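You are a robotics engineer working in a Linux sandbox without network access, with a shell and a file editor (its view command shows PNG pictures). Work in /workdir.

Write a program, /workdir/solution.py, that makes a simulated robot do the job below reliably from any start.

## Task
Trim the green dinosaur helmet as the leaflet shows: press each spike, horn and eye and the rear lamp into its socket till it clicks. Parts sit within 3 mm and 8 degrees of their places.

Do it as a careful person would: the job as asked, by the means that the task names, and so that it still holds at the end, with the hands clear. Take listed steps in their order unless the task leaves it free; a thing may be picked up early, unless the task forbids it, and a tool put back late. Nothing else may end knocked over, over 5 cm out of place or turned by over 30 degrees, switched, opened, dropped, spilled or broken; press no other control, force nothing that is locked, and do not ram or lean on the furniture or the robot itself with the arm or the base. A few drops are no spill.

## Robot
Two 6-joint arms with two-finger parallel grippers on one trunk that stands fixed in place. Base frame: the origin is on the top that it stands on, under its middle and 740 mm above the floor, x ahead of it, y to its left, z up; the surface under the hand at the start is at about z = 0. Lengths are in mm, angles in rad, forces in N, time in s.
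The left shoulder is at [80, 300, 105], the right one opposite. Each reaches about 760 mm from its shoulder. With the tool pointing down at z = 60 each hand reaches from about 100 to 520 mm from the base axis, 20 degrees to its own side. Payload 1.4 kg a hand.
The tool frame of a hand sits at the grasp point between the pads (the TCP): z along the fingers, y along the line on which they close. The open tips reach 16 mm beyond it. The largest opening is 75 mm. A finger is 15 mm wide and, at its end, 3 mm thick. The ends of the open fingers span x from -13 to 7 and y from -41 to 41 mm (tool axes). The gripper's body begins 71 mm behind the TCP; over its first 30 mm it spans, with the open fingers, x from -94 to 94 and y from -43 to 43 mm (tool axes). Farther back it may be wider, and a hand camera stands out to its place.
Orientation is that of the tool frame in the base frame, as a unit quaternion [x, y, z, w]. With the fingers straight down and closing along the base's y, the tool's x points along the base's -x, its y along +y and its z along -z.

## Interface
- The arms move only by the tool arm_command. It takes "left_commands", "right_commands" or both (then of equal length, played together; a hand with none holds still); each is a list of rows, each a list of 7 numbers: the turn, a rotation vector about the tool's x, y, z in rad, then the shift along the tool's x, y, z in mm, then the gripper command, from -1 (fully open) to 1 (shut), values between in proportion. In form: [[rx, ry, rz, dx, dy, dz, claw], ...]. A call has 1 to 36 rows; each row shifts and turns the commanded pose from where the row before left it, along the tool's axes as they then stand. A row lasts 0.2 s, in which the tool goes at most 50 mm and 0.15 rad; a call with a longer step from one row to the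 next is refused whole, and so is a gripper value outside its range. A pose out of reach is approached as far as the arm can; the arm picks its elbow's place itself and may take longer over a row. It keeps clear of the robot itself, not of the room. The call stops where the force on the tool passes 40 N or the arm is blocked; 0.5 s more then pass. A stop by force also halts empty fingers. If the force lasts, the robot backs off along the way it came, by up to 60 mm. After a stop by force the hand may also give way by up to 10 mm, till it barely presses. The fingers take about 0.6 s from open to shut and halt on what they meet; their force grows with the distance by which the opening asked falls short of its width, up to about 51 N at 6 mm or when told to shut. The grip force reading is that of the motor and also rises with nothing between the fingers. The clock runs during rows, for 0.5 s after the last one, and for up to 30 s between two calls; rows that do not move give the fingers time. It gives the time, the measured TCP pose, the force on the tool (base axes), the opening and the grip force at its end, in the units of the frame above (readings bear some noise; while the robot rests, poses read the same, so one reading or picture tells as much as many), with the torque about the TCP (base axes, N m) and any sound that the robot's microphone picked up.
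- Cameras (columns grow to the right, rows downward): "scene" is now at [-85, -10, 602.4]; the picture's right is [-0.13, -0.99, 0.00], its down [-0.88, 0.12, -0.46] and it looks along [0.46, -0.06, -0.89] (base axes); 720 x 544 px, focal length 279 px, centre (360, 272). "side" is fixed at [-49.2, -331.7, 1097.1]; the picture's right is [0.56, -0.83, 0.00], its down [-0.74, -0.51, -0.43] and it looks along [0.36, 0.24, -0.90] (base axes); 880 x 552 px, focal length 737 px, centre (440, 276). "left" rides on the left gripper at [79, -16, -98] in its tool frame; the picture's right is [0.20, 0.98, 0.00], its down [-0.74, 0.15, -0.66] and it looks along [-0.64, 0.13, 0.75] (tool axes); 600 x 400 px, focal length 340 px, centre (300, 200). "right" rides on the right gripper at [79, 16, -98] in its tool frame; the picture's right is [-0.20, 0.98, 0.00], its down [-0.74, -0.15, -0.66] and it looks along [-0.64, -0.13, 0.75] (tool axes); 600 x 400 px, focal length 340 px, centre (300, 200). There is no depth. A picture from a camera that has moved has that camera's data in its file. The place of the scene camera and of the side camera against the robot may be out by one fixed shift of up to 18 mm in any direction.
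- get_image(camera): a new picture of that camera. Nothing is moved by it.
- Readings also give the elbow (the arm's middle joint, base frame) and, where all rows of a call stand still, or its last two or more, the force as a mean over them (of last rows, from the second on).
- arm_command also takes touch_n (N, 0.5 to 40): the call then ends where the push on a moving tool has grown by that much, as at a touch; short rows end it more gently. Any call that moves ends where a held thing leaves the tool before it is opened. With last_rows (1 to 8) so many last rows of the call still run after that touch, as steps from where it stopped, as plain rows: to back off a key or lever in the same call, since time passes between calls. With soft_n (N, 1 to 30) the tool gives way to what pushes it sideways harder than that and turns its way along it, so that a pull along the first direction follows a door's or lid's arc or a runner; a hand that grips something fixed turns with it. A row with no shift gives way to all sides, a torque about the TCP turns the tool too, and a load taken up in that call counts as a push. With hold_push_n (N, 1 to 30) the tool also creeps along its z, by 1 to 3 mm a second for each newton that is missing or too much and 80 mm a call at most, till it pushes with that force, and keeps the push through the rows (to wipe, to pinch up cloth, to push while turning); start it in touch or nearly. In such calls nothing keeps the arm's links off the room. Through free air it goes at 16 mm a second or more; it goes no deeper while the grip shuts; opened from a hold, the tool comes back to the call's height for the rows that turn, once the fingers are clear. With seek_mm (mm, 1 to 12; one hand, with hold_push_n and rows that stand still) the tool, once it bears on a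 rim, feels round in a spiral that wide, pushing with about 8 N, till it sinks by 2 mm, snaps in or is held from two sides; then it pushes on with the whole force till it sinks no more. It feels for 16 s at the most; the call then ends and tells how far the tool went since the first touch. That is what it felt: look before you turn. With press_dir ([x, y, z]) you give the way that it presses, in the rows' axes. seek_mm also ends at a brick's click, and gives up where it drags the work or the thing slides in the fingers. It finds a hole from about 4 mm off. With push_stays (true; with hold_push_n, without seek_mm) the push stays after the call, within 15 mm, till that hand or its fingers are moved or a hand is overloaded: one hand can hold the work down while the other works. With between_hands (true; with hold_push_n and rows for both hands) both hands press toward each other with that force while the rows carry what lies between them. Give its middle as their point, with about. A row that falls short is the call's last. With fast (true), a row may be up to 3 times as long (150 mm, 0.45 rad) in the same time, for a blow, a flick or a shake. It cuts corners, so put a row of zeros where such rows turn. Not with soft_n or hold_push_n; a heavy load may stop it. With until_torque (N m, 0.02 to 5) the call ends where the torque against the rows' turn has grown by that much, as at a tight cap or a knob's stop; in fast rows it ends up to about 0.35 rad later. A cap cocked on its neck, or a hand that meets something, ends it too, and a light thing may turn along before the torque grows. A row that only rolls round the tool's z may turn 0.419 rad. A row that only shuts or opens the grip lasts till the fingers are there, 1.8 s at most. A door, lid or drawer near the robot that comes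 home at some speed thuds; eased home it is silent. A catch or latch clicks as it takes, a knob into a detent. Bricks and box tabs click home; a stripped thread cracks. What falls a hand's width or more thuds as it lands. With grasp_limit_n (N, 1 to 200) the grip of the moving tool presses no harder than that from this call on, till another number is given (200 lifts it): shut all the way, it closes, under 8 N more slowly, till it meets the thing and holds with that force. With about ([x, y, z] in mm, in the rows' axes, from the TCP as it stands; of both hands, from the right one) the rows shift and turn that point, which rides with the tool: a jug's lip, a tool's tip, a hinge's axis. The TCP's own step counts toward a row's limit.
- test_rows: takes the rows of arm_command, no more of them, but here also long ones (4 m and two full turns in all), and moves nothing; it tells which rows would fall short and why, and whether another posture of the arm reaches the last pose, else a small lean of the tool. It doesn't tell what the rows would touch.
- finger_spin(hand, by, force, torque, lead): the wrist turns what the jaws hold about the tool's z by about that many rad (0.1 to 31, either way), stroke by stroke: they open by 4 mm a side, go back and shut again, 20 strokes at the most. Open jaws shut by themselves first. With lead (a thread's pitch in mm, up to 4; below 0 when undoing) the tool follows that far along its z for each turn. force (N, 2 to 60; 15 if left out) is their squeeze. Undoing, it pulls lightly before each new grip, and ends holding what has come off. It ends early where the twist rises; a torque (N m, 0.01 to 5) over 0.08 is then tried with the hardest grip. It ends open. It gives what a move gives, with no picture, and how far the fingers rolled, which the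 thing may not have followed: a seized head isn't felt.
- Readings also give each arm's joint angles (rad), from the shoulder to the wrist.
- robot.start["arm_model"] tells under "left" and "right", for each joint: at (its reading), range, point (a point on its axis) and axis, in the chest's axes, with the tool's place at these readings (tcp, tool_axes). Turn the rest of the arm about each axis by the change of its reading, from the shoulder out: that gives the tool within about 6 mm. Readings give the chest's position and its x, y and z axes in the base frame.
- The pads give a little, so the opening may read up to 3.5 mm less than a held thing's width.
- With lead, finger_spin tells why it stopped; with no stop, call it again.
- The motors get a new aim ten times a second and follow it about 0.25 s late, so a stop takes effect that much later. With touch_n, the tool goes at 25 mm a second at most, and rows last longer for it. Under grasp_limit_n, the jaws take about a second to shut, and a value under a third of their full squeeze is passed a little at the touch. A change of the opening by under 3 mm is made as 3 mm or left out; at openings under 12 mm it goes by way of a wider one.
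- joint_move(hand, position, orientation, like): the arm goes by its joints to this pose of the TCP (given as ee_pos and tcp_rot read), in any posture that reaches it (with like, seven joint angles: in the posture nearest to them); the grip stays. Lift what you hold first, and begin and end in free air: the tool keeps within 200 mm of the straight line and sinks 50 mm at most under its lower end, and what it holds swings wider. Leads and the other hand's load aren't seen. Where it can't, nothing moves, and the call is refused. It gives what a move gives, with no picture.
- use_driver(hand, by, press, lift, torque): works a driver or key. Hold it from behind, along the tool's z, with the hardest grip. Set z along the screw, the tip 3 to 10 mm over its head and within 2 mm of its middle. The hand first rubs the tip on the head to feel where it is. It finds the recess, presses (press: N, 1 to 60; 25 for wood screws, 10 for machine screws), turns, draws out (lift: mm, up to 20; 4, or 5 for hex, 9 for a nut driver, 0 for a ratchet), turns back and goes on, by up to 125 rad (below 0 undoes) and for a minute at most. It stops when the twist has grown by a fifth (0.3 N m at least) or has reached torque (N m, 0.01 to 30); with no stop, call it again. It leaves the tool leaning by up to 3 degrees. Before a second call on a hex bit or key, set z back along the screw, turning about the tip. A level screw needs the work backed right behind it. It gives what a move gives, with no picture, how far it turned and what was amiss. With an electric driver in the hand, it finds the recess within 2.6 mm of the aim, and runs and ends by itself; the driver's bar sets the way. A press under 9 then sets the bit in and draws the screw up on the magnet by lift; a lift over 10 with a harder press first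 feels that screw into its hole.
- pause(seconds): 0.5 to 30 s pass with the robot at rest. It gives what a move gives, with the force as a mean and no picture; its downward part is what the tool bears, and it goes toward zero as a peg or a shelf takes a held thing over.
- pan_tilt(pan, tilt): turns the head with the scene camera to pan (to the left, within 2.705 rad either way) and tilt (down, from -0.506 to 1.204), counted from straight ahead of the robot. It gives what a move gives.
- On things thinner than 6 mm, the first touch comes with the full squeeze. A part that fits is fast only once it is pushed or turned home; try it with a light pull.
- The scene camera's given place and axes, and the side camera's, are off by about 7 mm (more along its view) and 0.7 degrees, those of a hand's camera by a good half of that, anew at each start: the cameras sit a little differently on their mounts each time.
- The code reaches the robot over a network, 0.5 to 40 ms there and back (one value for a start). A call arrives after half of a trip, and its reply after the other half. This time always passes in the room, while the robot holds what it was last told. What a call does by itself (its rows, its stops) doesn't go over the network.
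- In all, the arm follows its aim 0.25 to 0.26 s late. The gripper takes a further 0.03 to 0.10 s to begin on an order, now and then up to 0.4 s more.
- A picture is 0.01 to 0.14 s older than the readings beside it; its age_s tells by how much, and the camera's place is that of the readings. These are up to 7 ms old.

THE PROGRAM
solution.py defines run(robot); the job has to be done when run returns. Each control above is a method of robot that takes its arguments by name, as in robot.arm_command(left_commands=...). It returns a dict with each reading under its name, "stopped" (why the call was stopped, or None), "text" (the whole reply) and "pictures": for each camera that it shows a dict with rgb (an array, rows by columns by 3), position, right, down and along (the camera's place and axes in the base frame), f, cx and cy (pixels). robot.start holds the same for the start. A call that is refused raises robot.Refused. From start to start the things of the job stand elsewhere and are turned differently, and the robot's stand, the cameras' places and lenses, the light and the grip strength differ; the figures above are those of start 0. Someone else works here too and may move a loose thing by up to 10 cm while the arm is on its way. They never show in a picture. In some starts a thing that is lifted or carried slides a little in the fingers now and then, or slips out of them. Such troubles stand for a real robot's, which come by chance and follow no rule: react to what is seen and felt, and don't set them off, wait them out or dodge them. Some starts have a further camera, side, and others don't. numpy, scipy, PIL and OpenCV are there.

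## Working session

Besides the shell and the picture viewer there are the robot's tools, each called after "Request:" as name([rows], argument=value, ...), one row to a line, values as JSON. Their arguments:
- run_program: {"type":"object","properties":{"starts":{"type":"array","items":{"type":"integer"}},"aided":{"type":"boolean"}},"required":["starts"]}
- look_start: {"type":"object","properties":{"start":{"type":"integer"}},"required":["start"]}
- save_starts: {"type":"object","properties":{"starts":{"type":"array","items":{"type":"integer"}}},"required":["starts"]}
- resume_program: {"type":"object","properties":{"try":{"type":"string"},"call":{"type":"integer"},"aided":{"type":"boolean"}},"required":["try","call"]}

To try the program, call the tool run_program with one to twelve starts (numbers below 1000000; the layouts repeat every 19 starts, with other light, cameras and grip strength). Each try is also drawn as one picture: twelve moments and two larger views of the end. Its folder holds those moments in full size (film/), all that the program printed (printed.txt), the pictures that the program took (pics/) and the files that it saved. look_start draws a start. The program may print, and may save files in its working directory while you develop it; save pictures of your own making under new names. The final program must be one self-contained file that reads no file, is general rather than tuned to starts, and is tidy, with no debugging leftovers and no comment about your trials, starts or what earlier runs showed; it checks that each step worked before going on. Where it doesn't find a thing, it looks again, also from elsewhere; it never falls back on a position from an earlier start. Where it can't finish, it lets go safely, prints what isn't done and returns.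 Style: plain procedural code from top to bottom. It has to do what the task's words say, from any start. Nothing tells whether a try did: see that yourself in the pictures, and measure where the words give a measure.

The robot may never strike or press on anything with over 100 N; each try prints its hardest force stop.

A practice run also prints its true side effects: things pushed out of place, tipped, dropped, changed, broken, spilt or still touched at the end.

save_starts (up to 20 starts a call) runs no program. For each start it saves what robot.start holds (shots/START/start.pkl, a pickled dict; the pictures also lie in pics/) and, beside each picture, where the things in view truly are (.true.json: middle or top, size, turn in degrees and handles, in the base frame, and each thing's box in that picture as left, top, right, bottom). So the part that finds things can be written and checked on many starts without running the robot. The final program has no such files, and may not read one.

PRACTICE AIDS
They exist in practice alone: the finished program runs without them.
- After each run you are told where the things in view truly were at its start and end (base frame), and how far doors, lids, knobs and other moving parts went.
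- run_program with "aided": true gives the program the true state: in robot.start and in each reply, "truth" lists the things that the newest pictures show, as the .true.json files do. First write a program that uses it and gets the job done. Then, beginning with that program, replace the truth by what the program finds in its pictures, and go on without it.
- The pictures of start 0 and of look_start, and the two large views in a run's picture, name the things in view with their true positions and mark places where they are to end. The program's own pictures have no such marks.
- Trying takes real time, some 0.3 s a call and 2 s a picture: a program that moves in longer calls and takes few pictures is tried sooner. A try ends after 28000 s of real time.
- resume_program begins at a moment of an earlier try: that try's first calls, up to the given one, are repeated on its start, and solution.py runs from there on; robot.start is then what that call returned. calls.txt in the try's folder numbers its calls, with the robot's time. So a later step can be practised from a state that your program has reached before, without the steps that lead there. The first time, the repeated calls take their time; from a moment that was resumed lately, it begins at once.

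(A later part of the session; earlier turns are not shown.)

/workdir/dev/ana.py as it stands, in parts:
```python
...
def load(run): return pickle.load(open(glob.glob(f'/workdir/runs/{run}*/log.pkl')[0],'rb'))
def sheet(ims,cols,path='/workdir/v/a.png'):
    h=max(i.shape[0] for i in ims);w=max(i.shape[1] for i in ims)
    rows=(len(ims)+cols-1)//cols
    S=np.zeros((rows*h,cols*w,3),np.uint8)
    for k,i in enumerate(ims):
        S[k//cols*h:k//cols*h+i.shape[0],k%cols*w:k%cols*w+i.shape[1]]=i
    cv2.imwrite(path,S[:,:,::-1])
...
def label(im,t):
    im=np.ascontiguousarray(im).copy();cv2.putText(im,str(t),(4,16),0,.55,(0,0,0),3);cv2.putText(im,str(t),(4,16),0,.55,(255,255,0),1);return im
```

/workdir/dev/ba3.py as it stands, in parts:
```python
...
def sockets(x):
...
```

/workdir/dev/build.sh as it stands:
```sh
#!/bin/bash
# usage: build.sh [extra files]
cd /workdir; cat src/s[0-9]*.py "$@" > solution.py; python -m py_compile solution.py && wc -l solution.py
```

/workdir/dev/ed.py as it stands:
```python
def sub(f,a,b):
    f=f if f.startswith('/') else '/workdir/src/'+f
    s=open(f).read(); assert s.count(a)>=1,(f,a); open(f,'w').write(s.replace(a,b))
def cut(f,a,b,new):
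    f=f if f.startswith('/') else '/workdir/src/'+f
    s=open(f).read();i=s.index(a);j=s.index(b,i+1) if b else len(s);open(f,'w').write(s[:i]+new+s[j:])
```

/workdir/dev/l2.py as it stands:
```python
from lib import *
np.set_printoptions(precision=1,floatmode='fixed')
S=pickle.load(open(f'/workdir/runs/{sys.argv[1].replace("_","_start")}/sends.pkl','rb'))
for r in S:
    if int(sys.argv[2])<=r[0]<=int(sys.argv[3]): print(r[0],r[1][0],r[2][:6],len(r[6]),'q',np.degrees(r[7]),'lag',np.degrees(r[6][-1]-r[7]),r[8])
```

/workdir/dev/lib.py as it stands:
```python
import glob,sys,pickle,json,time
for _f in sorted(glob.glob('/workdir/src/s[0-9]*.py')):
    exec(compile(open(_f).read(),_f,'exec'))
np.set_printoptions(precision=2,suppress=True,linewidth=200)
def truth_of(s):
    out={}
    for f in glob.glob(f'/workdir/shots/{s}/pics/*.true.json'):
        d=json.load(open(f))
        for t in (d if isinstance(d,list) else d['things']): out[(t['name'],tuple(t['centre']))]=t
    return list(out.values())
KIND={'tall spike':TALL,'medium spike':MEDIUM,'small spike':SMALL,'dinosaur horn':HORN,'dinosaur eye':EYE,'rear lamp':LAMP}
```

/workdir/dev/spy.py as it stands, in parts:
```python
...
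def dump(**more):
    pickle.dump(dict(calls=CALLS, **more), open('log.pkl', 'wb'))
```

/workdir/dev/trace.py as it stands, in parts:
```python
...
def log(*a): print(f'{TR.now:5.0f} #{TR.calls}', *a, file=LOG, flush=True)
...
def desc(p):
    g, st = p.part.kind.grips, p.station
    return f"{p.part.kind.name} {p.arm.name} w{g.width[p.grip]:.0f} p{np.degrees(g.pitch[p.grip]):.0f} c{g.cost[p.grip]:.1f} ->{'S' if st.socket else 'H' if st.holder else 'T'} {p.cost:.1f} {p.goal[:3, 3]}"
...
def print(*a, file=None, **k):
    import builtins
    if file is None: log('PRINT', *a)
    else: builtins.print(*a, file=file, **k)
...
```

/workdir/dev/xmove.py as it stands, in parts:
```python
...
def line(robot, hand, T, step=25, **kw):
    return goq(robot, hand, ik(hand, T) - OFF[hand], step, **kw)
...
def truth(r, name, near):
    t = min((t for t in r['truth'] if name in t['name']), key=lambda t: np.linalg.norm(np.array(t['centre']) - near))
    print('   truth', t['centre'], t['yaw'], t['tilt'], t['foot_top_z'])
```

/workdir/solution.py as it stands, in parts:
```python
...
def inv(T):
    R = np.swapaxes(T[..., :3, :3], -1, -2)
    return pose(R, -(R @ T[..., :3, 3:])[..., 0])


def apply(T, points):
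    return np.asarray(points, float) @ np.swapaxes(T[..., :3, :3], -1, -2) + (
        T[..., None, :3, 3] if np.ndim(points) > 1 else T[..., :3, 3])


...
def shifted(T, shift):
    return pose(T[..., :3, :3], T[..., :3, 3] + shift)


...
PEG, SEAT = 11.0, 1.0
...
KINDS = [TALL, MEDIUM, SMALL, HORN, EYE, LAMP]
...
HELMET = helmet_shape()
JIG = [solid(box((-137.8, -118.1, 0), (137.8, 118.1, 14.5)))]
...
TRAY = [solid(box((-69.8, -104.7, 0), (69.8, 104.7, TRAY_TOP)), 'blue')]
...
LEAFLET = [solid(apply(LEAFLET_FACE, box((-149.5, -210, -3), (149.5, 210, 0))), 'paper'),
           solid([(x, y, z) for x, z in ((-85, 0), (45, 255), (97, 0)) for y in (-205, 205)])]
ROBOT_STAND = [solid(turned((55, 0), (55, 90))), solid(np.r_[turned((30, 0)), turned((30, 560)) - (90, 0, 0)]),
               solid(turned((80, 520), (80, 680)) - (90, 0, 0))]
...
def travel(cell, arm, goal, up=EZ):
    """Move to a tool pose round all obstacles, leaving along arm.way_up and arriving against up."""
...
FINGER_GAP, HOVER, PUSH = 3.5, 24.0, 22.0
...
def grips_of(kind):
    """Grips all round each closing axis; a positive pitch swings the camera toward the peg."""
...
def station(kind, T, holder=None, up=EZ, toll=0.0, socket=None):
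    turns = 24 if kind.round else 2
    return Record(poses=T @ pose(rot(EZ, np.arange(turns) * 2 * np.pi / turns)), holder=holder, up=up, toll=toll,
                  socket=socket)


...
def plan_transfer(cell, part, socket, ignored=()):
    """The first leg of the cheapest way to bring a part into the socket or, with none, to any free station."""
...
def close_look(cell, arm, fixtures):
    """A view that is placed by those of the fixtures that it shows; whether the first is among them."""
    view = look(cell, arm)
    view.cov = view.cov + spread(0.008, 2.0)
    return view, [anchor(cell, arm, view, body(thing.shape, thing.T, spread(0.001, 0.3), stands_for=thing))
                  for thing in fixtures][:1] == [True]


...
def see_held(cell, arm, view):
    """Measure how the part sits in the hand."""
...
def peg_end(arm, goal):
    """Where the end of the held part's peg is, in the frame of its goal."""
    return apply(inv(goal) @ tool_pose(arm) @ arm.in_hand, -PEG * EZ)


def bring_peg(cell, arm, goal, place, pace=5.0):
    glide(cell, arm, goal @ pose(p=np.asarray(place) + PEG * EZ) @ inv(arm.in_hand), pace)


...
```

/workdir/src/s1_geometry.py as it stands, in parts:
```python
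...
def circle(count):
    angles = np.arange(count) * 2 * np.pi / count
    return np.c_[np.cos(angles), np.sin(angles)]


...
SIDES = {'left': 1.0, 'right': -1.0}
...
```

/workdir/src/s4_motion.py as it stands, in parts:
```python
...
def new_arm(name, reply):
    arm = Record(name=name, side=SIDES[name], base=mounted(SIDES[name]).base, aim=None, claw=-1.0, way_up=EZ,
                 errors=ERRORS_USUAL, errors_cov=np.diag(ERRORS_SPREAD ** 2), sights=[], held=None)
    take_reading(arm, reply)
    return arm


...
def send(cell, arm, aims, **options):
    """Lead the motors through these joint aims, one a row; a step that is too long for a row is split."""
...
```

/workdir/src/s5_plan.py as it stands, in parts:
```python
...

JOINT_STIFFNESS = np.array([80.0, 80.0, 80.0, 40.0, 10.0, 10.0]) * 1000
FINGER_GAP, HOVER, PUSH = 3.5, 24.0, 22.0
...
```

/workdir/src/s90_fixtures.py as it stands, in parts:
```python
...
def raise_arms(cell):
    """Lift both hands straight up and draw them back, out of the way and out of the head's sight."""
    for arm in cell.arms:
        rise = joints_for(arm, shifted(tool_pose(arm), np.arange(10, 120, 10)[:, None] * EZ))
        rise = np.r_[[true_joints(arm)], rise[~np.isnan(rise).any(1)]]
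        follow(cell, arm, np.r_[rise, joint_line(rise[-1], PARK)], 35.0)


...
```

View /workdir/start0/pics/000_side.png

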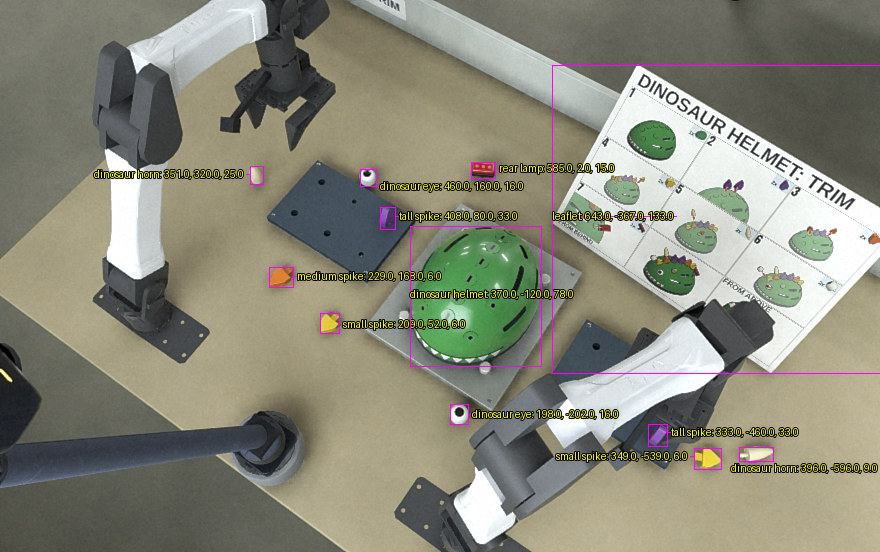

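```bash
cd /workdir; ls runs/011_start0 runs/012_start3; sed -n 1,140p runs/011_start0/trace.txt | grep -v examine | cut -c1-190 | head -90
```

```text
runs/011_start0:
c107.pkl
c140.pkl
c173.pkl
c215.pkl
c224.pkl
c257.pkl
c290.pkl
c328.pkl
c340.pkl
c348.pkl
c358.pkl
c367.pkl
c376.pkl
c384.pkl
c417.pkl
c450.pkl
c483.pkl
c516.pkl
c553.pkl
c561.pkl
c571.pkl
c579.pkl
c612.pkl
c621.pkl
c629.pkl
c649.pkl
c657.pkl
c66.pkl
c690.pkl
c702.pkl
c711.pkl
c74.pkl
c744.pkl
c763.pkl
c771.pkl
c804.pkl
c837.pkl
c849.pkl
c857.pkl
c867.pkl
c877.pkl
c879.pkl
c881.pkl
c883.pkl
c890.pkl
c898.pkl
c917.pkl
c925.pkl
c944.pkl
c952.pkl
c960.pkl
c962.pkl
c964.pkl
c966.pkl
c968.pkl
calls.txt
film
film.png
ov
pics
printed.txt
sends.pkl
solution.py
survey.pkl
trace.txt

runs/012_start3:
calls.txt
film
film.png
pics
printed.txt
solution.py
  156 #53 search [  70.0 -510.0   24.0]
  164 #54 SETBACK a place is out of sight of both hands
  169 #56 search [400.0 405.0  24.0]
  177 #57 SETBACK a place is out of sight of both hands
  182 #59 search [  25.0 -150.0   24.0]
  195 #62 search [ 355.0 -585.0   24.0]
  195 #62 SURVEY [] [4, 3]
  203 #66 inspect tall spike [ 333.4 -456.8   17.9] tilt 1 moved [ 0.2 -0.5  0.5]
  203 #66 PICK tall spike right w12 p20 c0.0 ->S 0.1 [ 341.9 -117.9  140.7]
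  209 #68  anchor purple 0.56/78 hand [-0.1 -0.0 -0.1][-1.4 -0.3  0.9] thing [0.5 0.4 0.7][ 1.4  0.1 -0.1] ov35
  210 #70  anchor purple 0.55/84 hand [-0.1 -0.1  0.0][-0.4 -0.3  0.4] thing [0.2 0.5 0.0][ 0.4  0.1 -0.0] ov36
  214 #74  held 0.69/37 w11.2 change [ 0.4 -0.2  0.0][ 1.1 -0.3 -1.2] vs plan [ 0.4 -0.8  0.0][-3.2 -0.3 -4.0] ov37
  214 #74 DELIVER tall spike right w12 p20 c0.0 ->S 0.4 [ 341.9 -117.9  140.7]
  217 #76  anchor green 0.60/211 hand [-0.0  0.1 -0.0][-0.2 -0.6  0.9] thing  
  217 #76  held 0.73/36 w11.2 change [-0.4 -0.5  0.0][-0.5 -0.0  0.5] vs plan [-0.0 -1.3  0.0][-3.7 -0.4 -3.5] ov38
  218 #77   peg [0.0 0.0 6.0] -> [-1.1  0.6  4.1]
  218 #78  anchor green 0.59/210 hand [0.1 0.0 0.1][-0.9  0.5 -0.2] thing  
  218 #78  held 0.67/37 w11.2 change [-0.3  0.6  0.1][0.1 0.1 0.1] vs plan [-0.3 -0.7  0.2][-3.5 -0.3 -3.4] ov39
  219 #79   peg [0.0 0.0 2.0] -> [-1.5 -1.5 -0.1]
  220 #80   peg [ 0.0  0.0 -7.5] -> [-2.0 -0.7 -3.2]
  221 #81   peg [-2.0 -0.7  6.0] -> [-5.1 -1.0  4.1]
  222 #82   peg [0.5 0.0 2.0] -> [-1.3  0.5  1.1]
  223 #83   peg [ 0.5  0.0 -7.5] -> [-2.2  0.4 -3.2]
  224 #84   peg [-2.2  0.4  6.0] -> [-4.8  0.5  3.5]
  225 #85   peg [0.5 0.0 2.0] -> [-0.1  1.0  0.7]
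  226 #86   peg [ 0.5  0.0 -7.5] -> [-0.9  1.9 -3.2]
  227 #87   peg [-0.9  1.9  6.0] -> [-2.9  1.8  3.5]
  227 #88   peg [ 0.5 -0.5  2.0] -> [-1.3  1.4  0.3]
  228 #89   peg [ 0.5 -0.5 -7.5] -> [-1.7  0.8 -3.5]
  229 #90   peg [-1.7  0.8  6.0] -> [-3.4  0.1  5.7]
  230 #91   peg [ 1.0 -0.5  2.0] -> [-0.1  0.5  1.7]
  231 #92   peg [ 1.0 -0.5 -7.5] -> [-1.6  0.4 -3.6]
  232 #93   peg [-1.6  0.4  6.0] -> [-4.2  0.4  4.9]
  233 #94   peg [ 1.0 -0.5  2.0] -> [-0.6  1.1  0.3]
  234 #95   peg [ 1.0 -0.5 -7.5] -> [ 0.1  1.4 -3.3]
  235 #96   peg [0.1 1.4 6.0] -> [-2.3  1.9  3.8]
  236 #97   peg [ 1.0 -0.5  2.0] -> [-0.7  1.5  1.1]
  237 #98   peg [ 1.0 -0.5 -7.5] -> [-1.1  1.1 -3.5]
  238 #99   peg [-1.1  1.1  6.0] -> [-3.7  1.7  3.9]
  239 #100   peg [ 1.0 -1.0  2.0] -> [-0.8 -0.0  0.2]
  240 #101   peg [ 1.0 -1.0 -7.5] -> [-0.9 -0.1 -3.2]
  241 #102   peg [-0.9 -0.1  6.0] -> [-3.2 -0.2  3.1]
  242 #103   peg [ 1.0 -1.0  2.0] -> [-0.6  0.9  0.9]
  243 #104   peg [ 1.0 -1.0 -7.5] -> [-1.7  1.0 -3.6]
  244 #105   peg [-1.7  1.0  6.0] -> [-3.1  1.3  4.8]
  245 #106   peg [ 1.0 -1.0  2.0] -> [-0.1  0.9  0.8]
  246 #107   peg [ 0.0  0.0 10.0] -> [-0.8 -0.1  9.2]
  246 #107 SETBACK the peg did not find its hole
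  246 #107 PRINT Trying again: the peg did not find its hole
  246 #107 DELIVER tall spike right w12 p20 c0.0 ->S 1.1 [ 341.9 -117.9  140.7]
  251 #109  anchor green 0.61/213 hand [-0.1  0.0  0.1][-1.5  0.6  0.7] thing  
  251 #109  held 0.73/35 w11.2 change [-0.0 -0.7 -0.1][-0.1  0.1 -0.1] vs plan [-0.3 -1.4  0.1][-3.7 -0.3 -3.5] ov40
  252 #110   peg [0.0 0.0 6.0] -> [-0.8  1.1  5.5]
  252 #111  anchor green 0.60/211 hand [ 0.1 -0.0  0.0][-0.3  0.2  0.2] thing  
  252 #111  held 0.67/37 w11.2 change [-0.1  0.4  0.2][ 0.2  0.0 -0.1] vs plan [-0.4 -1.0  0.3][-3.5 -0.2 -3.5] ov41
  253 #112   peg [0.0 0.0 2.0] -> [-2.2  2.6  1.2]
  254 #113   peg [ 0.0  0.0 -7.5] -> [-0.6  1.7 -3.3]
  255 #114   peg [-0.6  1.7  6.0] -> [-2.8  1.8  4.2]
  256 #115   peg [ 0.0 -0.5  2.0] -> [-0.6  0.2  1.4]
  257 #116   peg [ 0.0 -0.5 -7.5] -> [-1.1  0.7 -2.9]
  258 #117   peg [-1.1  0.7  6.0] -> [-2.9  0.6  3.9]
  258 #118   peg [ 0.5 -0.5  2.0] -> [-0.8  1.2 -1.9]
  259 #119   peg [ 0.5 -0.5 -7.5] -> [-1.0  1.4 -3.1]
  260 #120   peg [-1.0  1.4  6.0] -> [-2.4  0.8  3.9]
  261 #121   peg [ 0.5 -1.0  2.0] -> [-0.9  1.3  0.6]
  262 #122   peg [ 0.5 -1.0 -7.5] -> [-1.1  1.5 -3.4]
  263 #123   peg [-1.1  1.5  6.0] -> [-3.3  1.6  4.3]
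  264 #124   peg [ 0.5 -1.0  2.0] -> [-0.8  0.8  1.9]
  265 #125   peg [ 0.5 -1.0 -7.5] -> [-1.5  0.3 -3.3]
  266 #126   peg [-1.5  0.3  6.0] -> [-3.5  0.3  6.7]
  267 #127   peg [ 1.0 -0.5  2.0] -> [-1.0  1.0  1.1]
  268 #128   peg [ 1.0 -0.5 -7.5] -> [-1.7  1.0 -3.3]
  269 #129   peg [-1.7  1.0  6.0] -> [-3.7  1.2  3.5]
  270 #130   peg [ 1.0 -0.5  2.0] -> [-0.6  1.4  1.7]
  271 #131   peg [ 1.0 -0.5 -7.5] -> [-1.9  1.3 -3.5]
  272 #132   peg [-1.9  1.3  6.0] -> [-3.4  1.7  5.1]
  272 #133   peg [ 1.0 -1.0  2.0] -> [-0.4 -0.2  0.6]
  274 #134   peg [ 1.0 -1.0 -7.5] -> [-0.7  0.2 -3.4]
  274 #135   peg [-0.7  0.2  6.0] -> [-2.2 -0.5  6.2]
  275 #136   peg [ 1.0 -1.0  2.0] -> [-1.0  0.3 -0.6]
  276 #137   peg [ 1.0 -1.0 -7.5] -> [-1.3  0.7 -3.1]
  277 #138   peg [-1.3  0.7  6.0] -> [-3.2  0.7  4.9]
  278 #139   peg [ 1.0 -1.0  2.0] -> [-0.8  0.0  1.8]
  279 #140   peg [ 0.0  0.0 10.0] -> [-1.2 -0.4 11.1]
  279 #140 SETBACK the peg did not find its hole
  279 #140 PRINT Trying again: the peg did not find its hole
  279 #140 DELIVER tall spike right w12 p20 c0.0 ->S 0.7 [ 341.9 -117.9  140.7]
  284 #142  anchor green 0.60/210 hand [-0.1  0.0  0.1][-2.4  0.7  0.2] thing  
  284 #142  held 0.74/36 w11.2 change [ 0.1 -0.5 -0.2][-0.1  0.0 -0.1] vs plan [-0.3 -1.5  0.1][-3.6 -0.2 -3.6] ov42
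  285 #143   peg [0.0 0.0 6.0] -> [-1.5  0.4  5.8]
```

```bash
cd /workdir; ls runs/011_start0/pics | head -12; ls runs/011_start0/pics | wc -l; sed -n 74,82p runs/011_start0/calls.txt | cut -c1-200; cat dev/ana.py; cat dev/e12.py | cut -c1-200 | head -40; cat shots/0/pics/000_side.true.json | head -c 1500
```

```text
000_left.json
000_left.png
000_right.json
000_right.png
000_scene.json
000_scene.png
000_side.json
000_side.png
007_scene.json
007_scene.png
009_left.json
009_left.png
350
74 213.6 s get_image
75 216.9 s arm_command
76 216.9 s get_image
77 217.9 s arm_command
78 217.9 s get_image
79 218.9 s arm_command
80 219.8 s arm_command
81 220.7 s arm_command
82 221.7 s arm_command
import sys;sys.path.insert(0,'/workdir/dev')
import pickle,cv2,numpy as np,glob,json
np.set_printoptions(precision=2,suppress=True,linewidth=180)
def load(run): return pickle.load(open(glob.glob(f'/workdir/runs/{run}*/log.pkl')[0],'rb'))
def sheet(ims,cols,path='/workdir/v/a.png'):
    h=max(i.shape[0] for i in ims);w=max(i.shape[1] for i in ims)
    rows=(len(ims)+cols-1)//cols
    S=np.zeros((rows*h,cols*w,3),np.uint8)
    for k,i in enumerate(ims):
        S[k//cols*h:k//cols*h+i.shape[0],k%cols*w:k%cols*w+i.shape[1]]=i
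    cv2.imwrite(path,S[:,:,::-1])
def crop(im,c,r,z):
    M=np.array([[z,0,z*(r-c[0])],[0,z,z*(r-c[1])]],float)
    return cv2.warpAffine(im,M,(int(2*r*z),int(2*r*z)),flags=cv2.INTER_CUBIC)
def label(im,t):
    im=np.ascontiguousarray(im).copy();cv2.putText(im,str(t),(4,16),0,.55,(0,0,0),3);cv2.putText(im,str(t),(4,16),0,.55,(255,255,0),1);return im

def run(robot):
    cell = Record(robot=robot, arms=[new_arm(n, robot.start) for n in SIDES], clicked=False)
    arm = cell.arms[1]; arm.aim = np.array([1.5916269605006794, 0.28431028634065003, 2.1359609116001033, 1.4009432991406703, 1.684682658683276, -1.1692349374210147]); arm.claw = -0.6
    global note
    old = note
    def note(cell, reply):
        print(reply['stopped'], [l for l in reply['text'].split('\n') if not l.startswith(('left_', 'right_', 'chest', 'head'))], reply['right_joint angles']); return old(cell, reply)
    send(cell, arm, np.array([[1.5849991365120226, 0.22413359111989506, 2.083519942525706, 1.495145733223876, 1.684682658683276, -1.1692349374210147], [1.584446886270552, 0.1901122576831674, 2.0382035
{"time_s": 0.0, "things": [{"name": "small spike", "centre": [209.0, 52.0, 6.0], "size": [12.0, 28.0, 37.0], "yaw": -146.0, "tilt": 90, "foot_top_z": [0.0, 12.0], "box": [320, 313, 339, 333]}, {"name": "medium spike", "centre": [483.0, -426.0, 6.0], "size": [12.0, 28.0, 44.0], "yaw": -139.0, "tilt": 90, "foot_top_z": [0.0, 12.0]}, {"name": "tall spike", "centre": [408.0, 80.0, 33.0], "size": [12.0, 28.0, 52.0], "yaw": -90.0, "tilt": 0, "foot_top_z": [7.0, 59.0], "box": [380, 207, 395, 229]}, {"name": "tall spike", "centre": [333.0, -460.0, 33.0], "size": [12.0, 28.0, 52.0], "yaw": -90.0, "tilt": 0, "foot_top_z": [7.0, 59.0], "box": [648, 424, 667, 446]}, {"name": "medium spike", "centre": [229.0, 168.0,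 6.0], "size": [12.0, 28.0, 44.0], "yaw": -156.0, "tilt": 90, "foot_top_z": [0.0, 12.0], "box": [269, 267, 293, 287]}, {"name": "small spike", "centre": [349.0, -539.0, 6.0], "size": [12.0, 28.0, 37.0], "yaw": -91.0, "tilt": 90, "foot_top_z": [0.0, 12.0], "box": [694, 448, 721, 469]}, {"name": "dinosaur horn", "centre": [351.0, 320.0, 25.0], "size": [19.0, 19.0, 50.0], "yaw": -135.0, "tilt": 0, "foot_top_z": [0.0, 50.0], "box": [250, 166, 263, 184]}, {"name": "dinosaur horn", "centre": [396.0, -596.0, 9.0], "size": [19.0, 19.0, 50.0], "yaw": 42.0, "tilt": 90, "foot_top_z": [-4.0, 23.0], "box": [739, 447, 773, 461]}, {"name": "dinosaur eye", "centre": [460.0, 160.0, 16.0], "size": [27.0, 27.0, 31.0], "yaw": -68.0, "tilt": 0, "foot_top_z": [0.0, 31.0], "box": [360, 169, 376, 186]
```

```bash
cd /workdir; grep -E "PICK|DELIVER|CLICK|SETBACK" runs/011_start0/trace.txt | cut -c1-150 | head -60; du -sh runs; df -h /workdir | tail -1
```

```text
  164 #54 SETBACK a place is out of sight of both hands
  177 #57 SETBACK a place is out of sight of both hands
  203 #66 PICK tall spike right w12 p20 c0.0 ->S 0.1 [ 341.9 -117.9  140.7]
  214 #74 DELIVER tall spike right w12 p20 c0.0 ->S 0.4 [ 341.9 -117.9  140.7]
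  246 #107 SETBACK the peg did not find its hole
  246 #107 DELIVER tall spike right w12 p20 c0.0 ->S 1.1 [ 341.9 -117.9  140.7]
  279 #140 SETBACK the peg did not find its hole
  279 #140 DELIVER tall spike right w12 p20 c0.0 ->S 0.7 [ 341.9 -117.9  140.7]
  312 #173 SETBACK the peg did not find its hole
  312 #173 DELIVER tall spike right w12 p20 c0.0 ->S 3.0 [ 341.9 -117.9  140.7]
  353 #208 CLICK
  367 #215 PICK tall spike right w12 p40 c0.1 ->S 0.4 [ 373.8 -117.8  143.3]
  381 #224 DELIVER tall spike right w12 p40 c0.1 ->S 1.2 [ 373.8 -117.8  143.3]
  412 #257 SETBACK the peg did not find its hole
  412 #257 DELIVER tall spike right w12 p40 c0.1 ->S 1.5 [ 373.8 -117.8  143.3]
  441 #290 SETBACK the peg did not find its hole
  441 #290 DELIVER tall spike right w12 p40 c0.1 ->S 1.3 [ 373.8 -117.8  143.3]
  471 #323 SETBACK the peg did not find its hole
  493 #328 PICK medium spike left w27 p-45 c2.0 ->H 5.2 [404.0 223.3  16.7]
  503 #334 SETBACK the left hand does not hold the medium spike squarely
  503 #334 SETBACK the left hand does not hold the medium spike squarely
  527 #340 PICK medium spike left w27 p270 c1.2 ->T 10.3 [205.4 169.3   6.0]
  543 #348 DELIVER medium spike left w27 p270 c1.2 ->T 9.8 [205.4 169.3   6.0]
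  561 #358 PICK medium spike right w27 p-45 c2.0 ->H 6.0 [ 335.2 -458.4   17.3]
  579 #367 DELIVER medium spike right w27 p-45 c2.0 ->H 5.2 [ 335.2 -458.4   17.3]
  596 #376 PICK medium spike right w12 p40 c0.1 ->S 0.4 [ 405.2 -117.6  137.7]
  607 #384 DELIVER medium spike right w12 p40 c0.1 ->S 0.9 [ 405.2 -117.6  137.7]
  638 #417 SETBACK the peg did not find its hole
  638 #417 DELIVER medium spike right w12 p40 c0.1 ->S 0.9 [ 405.2 -117.6  137.7]
  674 #450 SETBACK the peg did not find its hole
  674 #450 DELIVER medium spike right w12 p40 c0.1 ->S 2.6 [ 405.2 -117.6  137.7]
  710 #483 SETBACK the peg did not find its hole
  710 #483 DELIVER medium spike right w12 p40 c0.1 ->S 1.5 [ 405.2 -117.6  137.7]
  747 #516 SETBACK the peg did not find its hole
  747 #516 DELIVER medium spike right w12 p40 c0.1 ->S 3.1 [ 405.2 -117.6  137.7]
  785 #549 SETBACK the peg did not find its hole
  807 #553 PICK small spike right w27 p80 c1.9 ->T 11.1 [ 226.3 -556.4    6.0]
  818 #561 DELIVER small spike right w27 p80 c1.9 ->T 10.2 [ 226.3 -556.4    6.0]
  836 #571 PICK small spike right w27 p55 c2.2 ->H 5.4 [329.5 152.7  16.9]
  848 #579 DELIVER small spike right w27 p55 c2.2 ->H 5.7 [ 409.1 -317.9   17.8]
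  888 #612 SETBACK the peg did not find its hole
  888 #612 DELIVER small spike right w27 p55 c2.2 ->H 5.9 [ 335.2 -458.4   17.3]
  912 #621 PICK small spike right w12 p5 c0.1 ->S 0.5 [ 286.1 -118.2  112.4]
  922 #629 DELIVER small spike right w12 p5 c0.1 ->S 1.2 [ 286.1 -118.2  112.4]
  937 #642 NOCLICK
  950 #649 PICK small spike left w27 p55 c2.2 ->H 6.2 [329.5 152.7  16.9]
  966 #657 DELIVER small spike left w27 p55 c2.2 ->H 6.5 [329.5 152.7  16.9]
 1007 #690 SETBACK the peg did not find its hole
 1007 #690 DELIVER small spike left w27 p55 c2.2 ->H 6.8 [329.5 152.7  16.9]
 1022 #702 PICK small spike right w12 p50 c0.1 ->S 1.8 [ 433.9 -117.4  124.3]
 1035 #711 DELIVER small spike right w12 p50 c0.1 ->S 2.3 [ 433.9 -117.4  124.3]
 1066 #744 SETBACK the peg did not find its hole
 1066 #744 DELIVER small spike right w12 p50 c0.1 ->S 3.2 [ 433.9 -117.4  124.3]
 1080 #756 CLICK
 1103 #763 PICK horn left w19 p0 c0.0 ->S 0.3 [332.2 -70.7 123.3]
 1112 #771 DELIVER horn left w19 p0 c0.0 ->S 0.3 [332.2 -70.7 123.3]
 1150 #804 SETBACK the peg did not find its hole
 1150 #804 DELIVER horn left w19 p0 c0.0 ->S 0.9 [332.2 -70.7 123.3]
 1195 #830 CLICK
 1210 #837 PICK horn right w19 p100 c0.4 ->T 6.0 [ 128.3 -106.8    9.4]
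794M	runs
/dev/vda        252G  2.7G   79G   4% /
```

```bash
cd /workdir; cat dev/l1.py | head -30; cd dev; python l2.py 011_0 75 100 | cut -c1-170; ls -la ../runs/011_start0/c74.pkl
```

```text
from lib import *
for s in (0,2,3):
    S=pickle.load(open(f'/workdir/runs/011_start{s}/sends.pkl','rb'))
    for name in SIDES:
        R=[r for r in S if r[1]==name and r[3]=='follow' and r[2] in('glide','travel')]
        out=[]
        for j in range(6):
            o=[]
            for sg in (1,-1):
                L=[np.degrees(r[6][-1][j]-r[7][j]) for r in R if len(r[6])>1 and sg*(r[6][-1][j]-r[7][j])>0 and (sg*(r[7][j]-r[4][j])>0.002) and r[2]=='glide']
                o.append(f'{np.median(L):+.2f}~{1.48*np.median(abs(L-np.median(L))):.2f}' if L else '-')
            out.append('/'.join(o))
        print(s,name[0],len(R),*out)
S=pickle.load(open(f'/workdir/runs/011_start3/sends.pkl','rb'))
for r in S:
    if 101<=r[0]<=118: print(r[0],'move',np.degrees(r[7]-r[4]),'lag',np.degrees(r[6][-1]-r[7]),r[8])
# stiffness
X=[];Y=[]
for s in (0,2,3):
    for r in pickle.load(open(f'/workdir/runs/011_start{s}/sends.pkl','rb')):
        if 'send_' in r[2:4] or 'push' in r[2:4]:
            X.append(r[6][-1]-r[7]);Y.append(-jacobian(mounted(SIDES[r[1]]),r[7]).T@np.r_[np.array(r[9])*1000,r[8]]/1000)
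X,Y=np.array(X),np.array(Y);print(len(X),[(round(np.polyfit(X[:,j],Y[:,j],1)[0],1),round(np.corrcoef(X[:,j],Y[:,j])[0,1],3)) for j in range(6)])
75 r travel 13 q [ 39.2  -2.8  95.9  63.0 110.0  37.4] lag [-0.1 -0.4  0.3 -0.5  0.6  0.2] [1.8, 1.6, 0.0]
77 r glide 2 q [ 39.1  -1.8  96.8  62.0 110.4  37.7] lag [-0.5  0.3  0.4 -0.5  0.2  0.1] [-0.2, 0.2, -0.5]
79 r glide 1 q [ 39.0  -2.1  98.1  60.9 111.2  37.6] lag [-0.3 -0.7  0.2 -0.6  0.2 -0.5] [1.1, 1.8, 0.8]
80 r glide 2 q [ 39.0  -2.4  99.2  59.8 111.0  37.6] lag [-0.5 -0.4  1.2 -1.7 -0.6 -0.7] [0.0, 0.4, 4.7]
81 r glide 2 q [ 39.4  -2.5  97.6  61.9 110.8  37.3] lag [ 0.1 -0.7 -0.8  0.3 -0.4 -0.4] [0.4, -0.5, -0.5]
82 r glide 2 q [ 39.2  -2.0  97.7  61.0 111.0  37.6] lag [-0.5  0.5  0.5 -0.8  0.4  0.2] [0.7, 0.4, 0.6]
83 r glide 3 q [ 39.0  -2.7  99.6  59.2 110.6  37.4] lag [-0.5  0.1  0.7 -1.2 -0.2 -0.6] [-0.7, 0.9, 3.7]
84 r glide 2 q [ 39.5  -2.5  97.8  61.6 110.8  37.9] lag [ 0.2  0.6 -1.1  0.7  0.7  0.3] [-1.1, -0.3, -1.0]
85 r glide 2 q [ 39.2  -1.8  97.6  60.9 111.1  37.9] lag [-0.5  0.3 -0.4 -0.7  0.2 -0.8] [0.0, -0.4, -1.4]
86 r glide 3 q [ 39.0  -2.5  99.3  59.0 110.5  37.3] lag [-0.5 -0.1  0.9 -1.0 -0.1 -0.4] [-0.9, 1.8, 3.7]
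87 r glide 2 q [ 39.6  -1.9  97.1  61.8 111.1  37.9] lag [ 0.1  0.4 -0.9  0.5  0.5  0.4] [-0.1, -0.6, -0.7]
88 r glide 1 q [ 39.2  -2.2  98.2  60.4 110.8  37.6] lag [-0.6 -0.6  0.1 -0.2 -0.4 -0.6] [-0.1, 0.7, 0.4]
89 r glide 3 q [ 39.1  -2.2  99.1  59.5 110.7  36.9] lag [-0.7  0.8  1.2 -1.5 -0.4 -0.1] [-2.6, 1.1, 6.9]
90 r glide 2 q [ 39.5  -2.5  97.3  61.9 111.1  37.8] lag [ 0.2 -0.4 -0.8  0.4  0.5  0.5] [0.2, 1.1, -1.1]
91 r glide 2 q [ 39.0  -2.2  97.9  60.6 110.8  37.5] lag [-0.4  0.7  0.3 -0.4 -0.4 -0.6] [-0.2, -0.4, 0.8]
92 r glide 3 q [ 39.0  -2.2  99.0  59.6 110.7  37.3] lag [-0.7  0.8  1.2 -1.6 -0.4 -0.6] [-1.3, 0.7, 6.1]
93 r glide 2 q [ 39.6  -2.4  97.4  61.9 111.1  38.0] lag [-0.0 -0.6 -0.8  0.4  0.4  0.2] [0.5, -0.3, -0.8]
94 r glide 2 q [ 39.0  -1.9  97.7  60.8 110.7  37.8] lag [-0.4  0.4  0.5 -0.6 -0.3 -0.8] [-1.4, 0.0, -0.2]
95 r glide 3 q [ 38.9  -2.5  99.4  58.8 110.7  37.3] lag [-0.6 -0.1  0.8 -0.8  0.5 -0.6] [-0.6, 1.4, 3.8]
96 r glide 2 q [ 39.6  -2.0  97.1  61.6 111.2  37.9] lag [-0.1  0.6 -1.1  0.7  0.3  0.3] [0.1, -0.4, -0.8]
97 r glide 1 q [ 39.1  -2.3  98.1  60.4 110.7  37.5] lag [-0.6 -0.4  0.1 -0.2 -0.3 -0.6] [0.2, 1.4, 0.6]
98 r glide 3 q [ 39.0  -2.4  99.3  59.2 110.6  37.2] lag [-0.7  1.0  0.9 -1.2 -0.2 -0.5] [-1.8, 1.0, 6.2]
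99 r glide 2 q [ 39.6  -2.3  97.5  61.6 110.9  38.0] lag [ 0.1  0.7 -1.1  0.7  0.6  0.2] [-0.5, -1.4, -0.2]
100 r glide 2 q [ 38.9  -1.7  97.6  61.1 110.7  37.5] lag [-0.4  0.2  0.7 -0.9 -0.4 -0.7] [-0.5, 0.0, 0.4]
-rw-r--r-- 1 agent agent 1073636 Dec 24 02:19 ../runs/011_start0/c74.pkl
```

```bash
cd /workdir; python - <<'E'
import sys;sys.path.insert(0,'dev')
from ed import *
sub('s5_plan.py','[80.0, 80.0, 80.0, 40.0, 10.0, 10.0]','[80.0, 80.0, 80.0, 10.0, 10.0, 10.0]')
E
cat > dev/e13.py <<'E'

import pickle
def run(robot):
    cell = Record(robot=robot, arms=[new_arm(n, robot.start) for n in SIDES], clicked=False)
    raise_arms(cell)
    arm = cell.arms[0]; out = []
    q0 = np.radians([-20, -2, 85, 63, 105, 37.])
    send(cell, arm, np.linspace(arm.aim, q0, 12)[1:])
    def go(tag, aims):
        send(cell, arm, aims); out.append((tag, arm.aim.copy(), arm.q.copy()))
    for d in np.r_[np.arange(0, 2, .08), np.arange(2, -1, -.08), np.arange(-1, 1, .08)]:
        go('ramp', [q0 + np.radians(d)])
    rng = np.random.default_rng(0)
    for k in range(50):
        n = (1, 2, 4)[k % 3]
        go(f'jump{n}', np.linspace(arm.aim, q0 + np.radians(rng.uniform(-2, 2, 6)), n + 1)[1:])
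        if k % 5 == 0: go('wait', [arm.aim] * 5)
    for k in range(16):
        c = q0 + np.radians(rng.uniform(-1, 1, 6)); n = 12
        go('dither', [c + np.radians(1.3) * (1 - i / n) * (-1) ** i for i in range(n + 1)])
    pickle.dump(out, open('log.pkl', 'wb'))
E
dev/build.sh dev/e13.py
```

```text
1800 solution.py
```

Request:
run_program(starts=[0,3])

```text
start 0: the program ran to its end; ended at 188 s after 169 calls; force stops 0; side effects: none; picture: runs/013_start0/film.png
truly, at the start (base frame, mm): small spike middle [209.0, 52.0, 6.0], turned -146.0 degrees; medium spike middle [483.0, -426.0, 6.0], turned -139.0 degrees; tall spike middle [408.0, 80.0, 33.0], turned -90.0 degrees; tall spike middle [333.0, -460.0, 33.0], turned -90.0 degrees; medium spike middle [229.0, 168.0, 6.0], turned -156.0 degrees; small spike middle [349.0, -539.0, 6.0], turned -91.0 degrees; dinosaur horn middle [351.0, 320.0, 25.0], turned -135.0 degrees; dinosaur horn middle [396.0, -596.0, 9.0], turned 42.0 degrees; dinosaur eye middle [460.0, 160.0, 16.0], turned -68.0 degrees; dinosaur eye middle [198.0, -202.0, 16.0], turned 125.0 degrees; rear lamp middle [585.0, 2.0, 15.0], turned -62.0 degrees; dinosaur helmet middle [370.0, -120.0, 78.0], turned -90.0 degrees; leaflet middle [643.0, -367.0, 133.0], turned -96.0 degrees
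truly, at the end (base frame, mm): small spike middle [209.0, 52.0, 6.0], turned -146.0 degrees; medium spike middle [483.0, -426.0, 6.0], turned -139.0 degrees; tall spike middle [408.0, 80.0, 33.0], turned -90.0 degrees; tall spike middle [333.0, -460.0, 33.0], turned -90.0 degrees; medium spike middle [229.0, 168.0, 6.0], turned -156.0 degrees; small spike middle [349.0, -539.0, 6.0], turned -91.0 degrees; dinosaur horn middle [351.0, 320.0, 25.0], turned -135.0 degrees; dinosaur horn middle [396.0, -596.0, 9.0], turned 42.0 degrees; dinosaur eye middle [460.0, 160.0, 16.0], turned -68.0 degrees; dinosaur eye middle [198.0, -202.0, 16.0], turned 125.0 degrees; rear lamp middle [585.0, 2.0, 15.0], turned -62.0 degrees; leaflet middle [643.0, -367.0, 133.0], turned -96.0 degrees; dinosaur helmet middle [370.0, -120.0, 78.0], turned -90.0 degrees

start 3: the program ran to its end; ended at 194 s after 169 calls; force stops 0; side effects: none; picture: runs/013_start3/film.png
truly, at the start (base frame, mm): small spike middle [221.0, 59.0, 6.0], turned -177.0 degrees; medium spike middle [150.0, -227.0, 6.0], turned 62.0 degrees; tall spike middle [358.0, 30.0, 33.0], turned -90.0 degrees; tall spike middle [283.0, -510.0, 33.0], turned -90.0 degrees; medium spike middle [179.0, 13.0, 6.0], turned 81.0 degrees; small spike middle [365.0, -313.0, 6.0], turned -168.0 degrees; dinosaur horn middle [536.0, 80.0, 25.0], turned 178.0 degrees; dinosaur horn middle [161.0, -473.0, 25.0], turned 123.0 degrees; dinosaur eye middle [90.0, -53.0, 16.0], turned 40.0 degrees; dinosaur eye middle [282.0, -315.0, 16.0], turned -45.0 degrees; rear lamp middle [394.0, -32.0, 15.0], turned -162.0 degrees; dinosaur helmet middle [320.0, -170.0, 78.0], turned -90.0 degrees; leaflet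 middle [553.0, -517.0, 133.0], turned -105.0 degrees
truly, at the end (base frame, mm): small spike middle [221.0, 59.0, 6.0], turned -177.0 degrees; medium spike middle [150.0, -227.0, 6.0], turned 62.0 degrees; tall spike middle [358.0, 30.0, 33.0], turned -90.0 degrees; tall spike middle [283.0, -510.0, 33.0], turned -90.0 degrees; medium spike middle [179.0, 13.0, 6.0], turned 81.0 degrees; small spike middle [365.0, -313.0, 6.0], turned -168.0 degrees; dinosaur horn middle [536.0, 80.0, 25.0], turned 178.0 degrees; dinosaur horn middle [161.0, -473.0, 25.0], turned 123.0 degrees; dinosaur eye middle [90.0, -53.0, 16.0], turned 40.0 degrees; dinosaur eye middle [282.0, -315.0, 16.0], turned -45.0 degrees; rear lamp middle [394.0, -32.0, 15.0], turned -162.0 degrees; leaflet middle [553.0, -517.0, 133.0], turned -105.0 degrees; dinosaur helmet middle [320.0, -170.0, 78.0], turned -90.0 degrees
```

```bash
cd /workdir; cat > dev/l3.py <<'E'
from ana import *
ims=[]
for s in (0,3):
    L=pickle.load(open(f'/workdir/runs/013_start{s}/log.pkl','rb'))
    R=[r for r in L if r[0]=='ramp'];A=np.degrees([r[1] for r in R]);Q=np.degrees([r[2] for r in R])
    for j in range(6):
        im=np.full((220,220,3),255,np.uint8)
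        P=np.c_[(A[:,j]-A[0,j]+1.2)*62,220-(Q[:,j]-A[0,j]+1.2)*62].astype(np.int32)
        cv2.line(im,(0,220),(220,0),(200,200,200));cv2.polylines(im,[P],False,(0,0,200))
        for p in P: cv2.circle(im,tuple(p),1,(200,0,0),-1)
        ims.append(label(im,j+1))
    for tag in ('jump1','jump2','jump4'):
        o=[]
        for j in range(6):
            for sg in (1,-1):
                v=[np.degrees(r[1][j]-r[2][j]) for p,r in zip(L,L[1:]) if r[0]==tag and sg*(r[2][j]-p[2][j])>0.002]
                o.append(f'{np.mean(v):+.2f}~{np.std(v):.2f}')
        print(s,tag,*o)
    print('wait',np.degrees([r[2]-p[2] for p,r in zip(L,L[1:]) if r[0]=='wait']).std(0))
    D=np.degrees([r[1]-r[2] for r in L if r[0]=='dither']);print('dither',D.mean(0),D.std(0))
sheet(ims,6)
E
cd dev; python l3.py
```

```text
0 jump1 +0.29~0.06 -0.08~0.15 +0.54~0.13 -0.78~0.15 +0.38~0.31 -0.63~0.24 +0.30~0.13 -0.32~0.29 +0.51~0.20 -0.15~0.07 +0.44~0.09 -0.17~0.13
0 jump2 +0.24~0.13 -0.20~0.16 +0.56~0.09 -0.45~0.17 +0.40~0.27 -0.68~0.36 +0.37~0.18 -0.14~0.17 +0.33~0.15 -0.21~0.21 +0.34~0.17 -0.26~0.17
0 jump4 +0.17~0.10 -0.13~0.09 +0.32~0.23 -0.59~0.15 +0.32~0.16 -0.46~0.09 +0.25~0.18 -0.38~0.19 +0.48~0.16 -0.28~0.12 +0.36~0.09 -0.27~0.13
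wait [0.03 0.06 0.04 0.03 0.06 0.03]
dither [ 0.08  0.05 -0.3   0.13  0.12  0.07] [0.06 0.09 0.16 0.15 0.09 0.11]
3 jump1 +0.31~0.10 -0.26~0.09 +0.41~0.19 -0.71~0.11 +0.34~0.32 -0.59~0.16 +0.38~0.18 -0.37~0.28 +0.36~0.15 -0.21~0.16 +0.41~0.09 -0.38~0.15
3 jump2 +0.27~0.09 -0.25~0.10 +0.50~0.17 -0.59~0.15 +0.24~0.23 -0.64~0.17 +0.49~0.21 -0.05~0.19 +0.32~0.22 -0.16~0.22 +0.49~0.15 -0.27~0.15
3 jump4 +0.23~0.16 -0.21~0.09 +0.29~0.16 -0.63~0.08 +0.43~0.14 -0.62~0.22 +0.48~0.16 -0.33~0.18 +0.46~0.18 -0.24~0.15 +0.39~0.18 -0.36~0.11
wait [0.03 0.02 0.05 0.01 0.04 0.04]
dither [-0.02  0.02 -0.31  0.21  0.06  0.01] [0.05 0.08 0.14 0.17 0.09 0.09]
```

View /workdir/v/a.png

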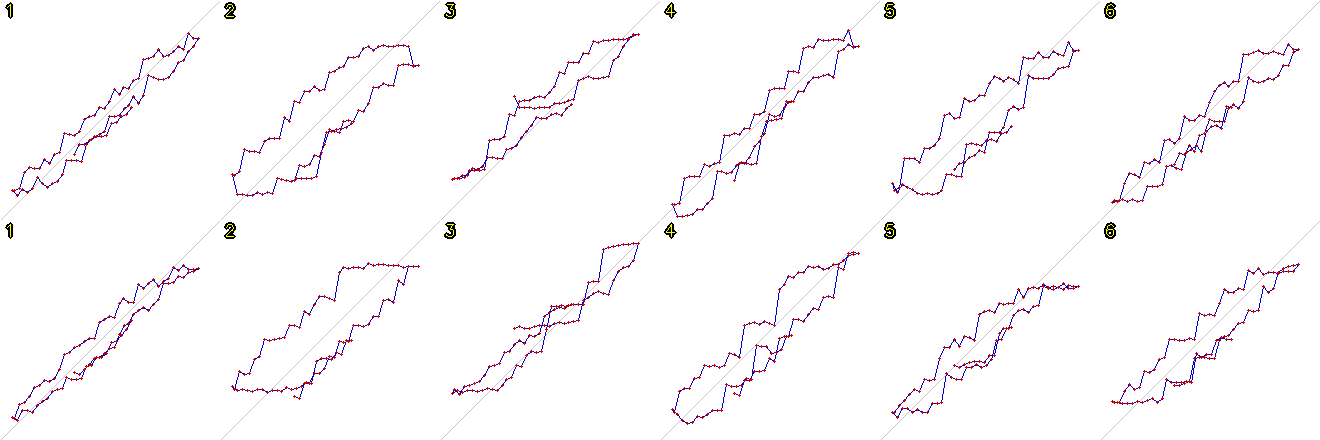

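```bash
cd /workdir; cat > dev/res.py <<'E'
# usage: res.py 011_0 384 experiment.py  -> solution.py with the cell snapshot embedded; the experiment defines go(cell)
from lib import *
import base64,zlib,subprocess
cell=pickle.load(open(f'/workdir/runs/{sys.argv[1].replace("_","_start")}/{"c"+sys.argv[2] if sys.argv[2].isdigit() else sys.argv[2]}.pkl','rb'))
for p in cell.parts: p.kind=p.kind.name;p.shape=None
for s in cell.sockets: s.kind=s.kind.name
cell.helmet.shape=cell.leaflet.shape=cell.jig.shape=cell.fixtures[3].shape=None
for t in cell.trays: t.shape=t.shape[1:]
blob=base64.b64encode(zlib.compress(pickle.dumps(cell),9)).decode()
open('/tmp/res_tail.py','w').write(f'''
def _run(robot):
    import base64, zlib
    cell = pickle.loads(zlib.decompress(base64.b64decode({blob!r})))
    K = {{k.name: k for k in KINDS}}
    for p in cell.parts: p.kind = K[p.kind]; p.shape = p.kind.shape
    for s in cell.sockets: s.kind = K[s.kind]
    for k in KINDS: k.grips = grips_of(k)
    cell.helmet.shape, cell.leaflet.shape, cell.jig.shape, cell.fixtures[3].shape = HELMET, LEAFLET, JIG, ROBOT_STAND
    for t in cell.trays: t.shape = TRAY + t.shape
    cell.robot = robot; TR.cell = cell; TR.calls = {int(sys.argv[2]) if sys.argv[2].isdigit() else 0}
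    for arm in cell.arms:
        for k, v in vars(new_arm(arm.name, {{arm.name + '_joint angles': np.ones(7), arm.name + '_tcp_rot': [0, 0, 0, 1], arm.name + '_ee_pos': [0, 0, 0], arm.name + '_grip_width': 0}})).items():
            if not hasattr(arm, k): setattr(arm, k, v)
    go(cell)
''')
print(subprocess.run(['/workdir/dev/build.sh','dev/trace.py','/tmp/res_tail.py',sys.argv[3]],capture_output=True,text=True))
E
cat > dev/e14.py <<'E'

def go(cell):
    arm = [a for a in cell.arms if a.held is not None][0]; part = arm.held
    plan = plan_transfer(cell, part, cell.sockets[3]); goal, up = plan.goal, plan.station.up; log(desc(plan))
    travel(cell, arm, shifted(goal, HOVER * up) @ inv(arm.in_hand), up)
    out = []; rng = np.random.default_rng(0)
    for k in range(16):
        view, seen = close_look(cell, arm, [cell.helmet]); see_held(cell, arm, view)
        T = {}
        for t in TR.truth if isinstance(TR.truth, list) else TR.truth['things']:
            if t['name'] == 'dinosaur helmet': T['h'] = t
            if t['name'] == 'medium spike' and t['centre'][2] > 100: T['p'] = t
            if t['name'] == 'tall spike' and t['centre'][2] > 100: T['s'] = t
        mine = apply(inv(cell.helmet.T) @ part.T, (0, 0, (part.kind.height - PEG) / 2))
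        builtins.print(k, 'peg', peg_end(arm, goal), 'mine', mine, 'true', np.array(T['p']['centre']) - T['h']['centre'] + (0, 0, 78), T['p']['tilt'], T['p']['yaw'], T['h']['centre'], T['h']['yaw'], f"tilt {np.degrees(np.arccos(part.T[2, 2])):.1f}")
        if k == 0: builtins.print(T, cell.helmet.T)
        bring_peg(cell, arm, goal, rng.uniform((-3, -3, 4), (3, 3, 12)))
        if k >= 10: bring_peg(cell, arm, goal, rng.uniform((-1, -1, -9), (4, 1, -9)))
import builtins
E
cd dev; python res.py 011_0 384 dev/e14.py; ls -la ../solution.py
```

```text
CompletedProcess(args=['/workdir/dev/build.sh', 'dev/trace.py', '/tmp/res_tail.py', 'dev/e14.py'], returncode=0, stdout='1919 solution.py\n', stderr='')
-rw-r--r-- 1 agent agent 131630 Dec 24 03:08 ../solution.py
```

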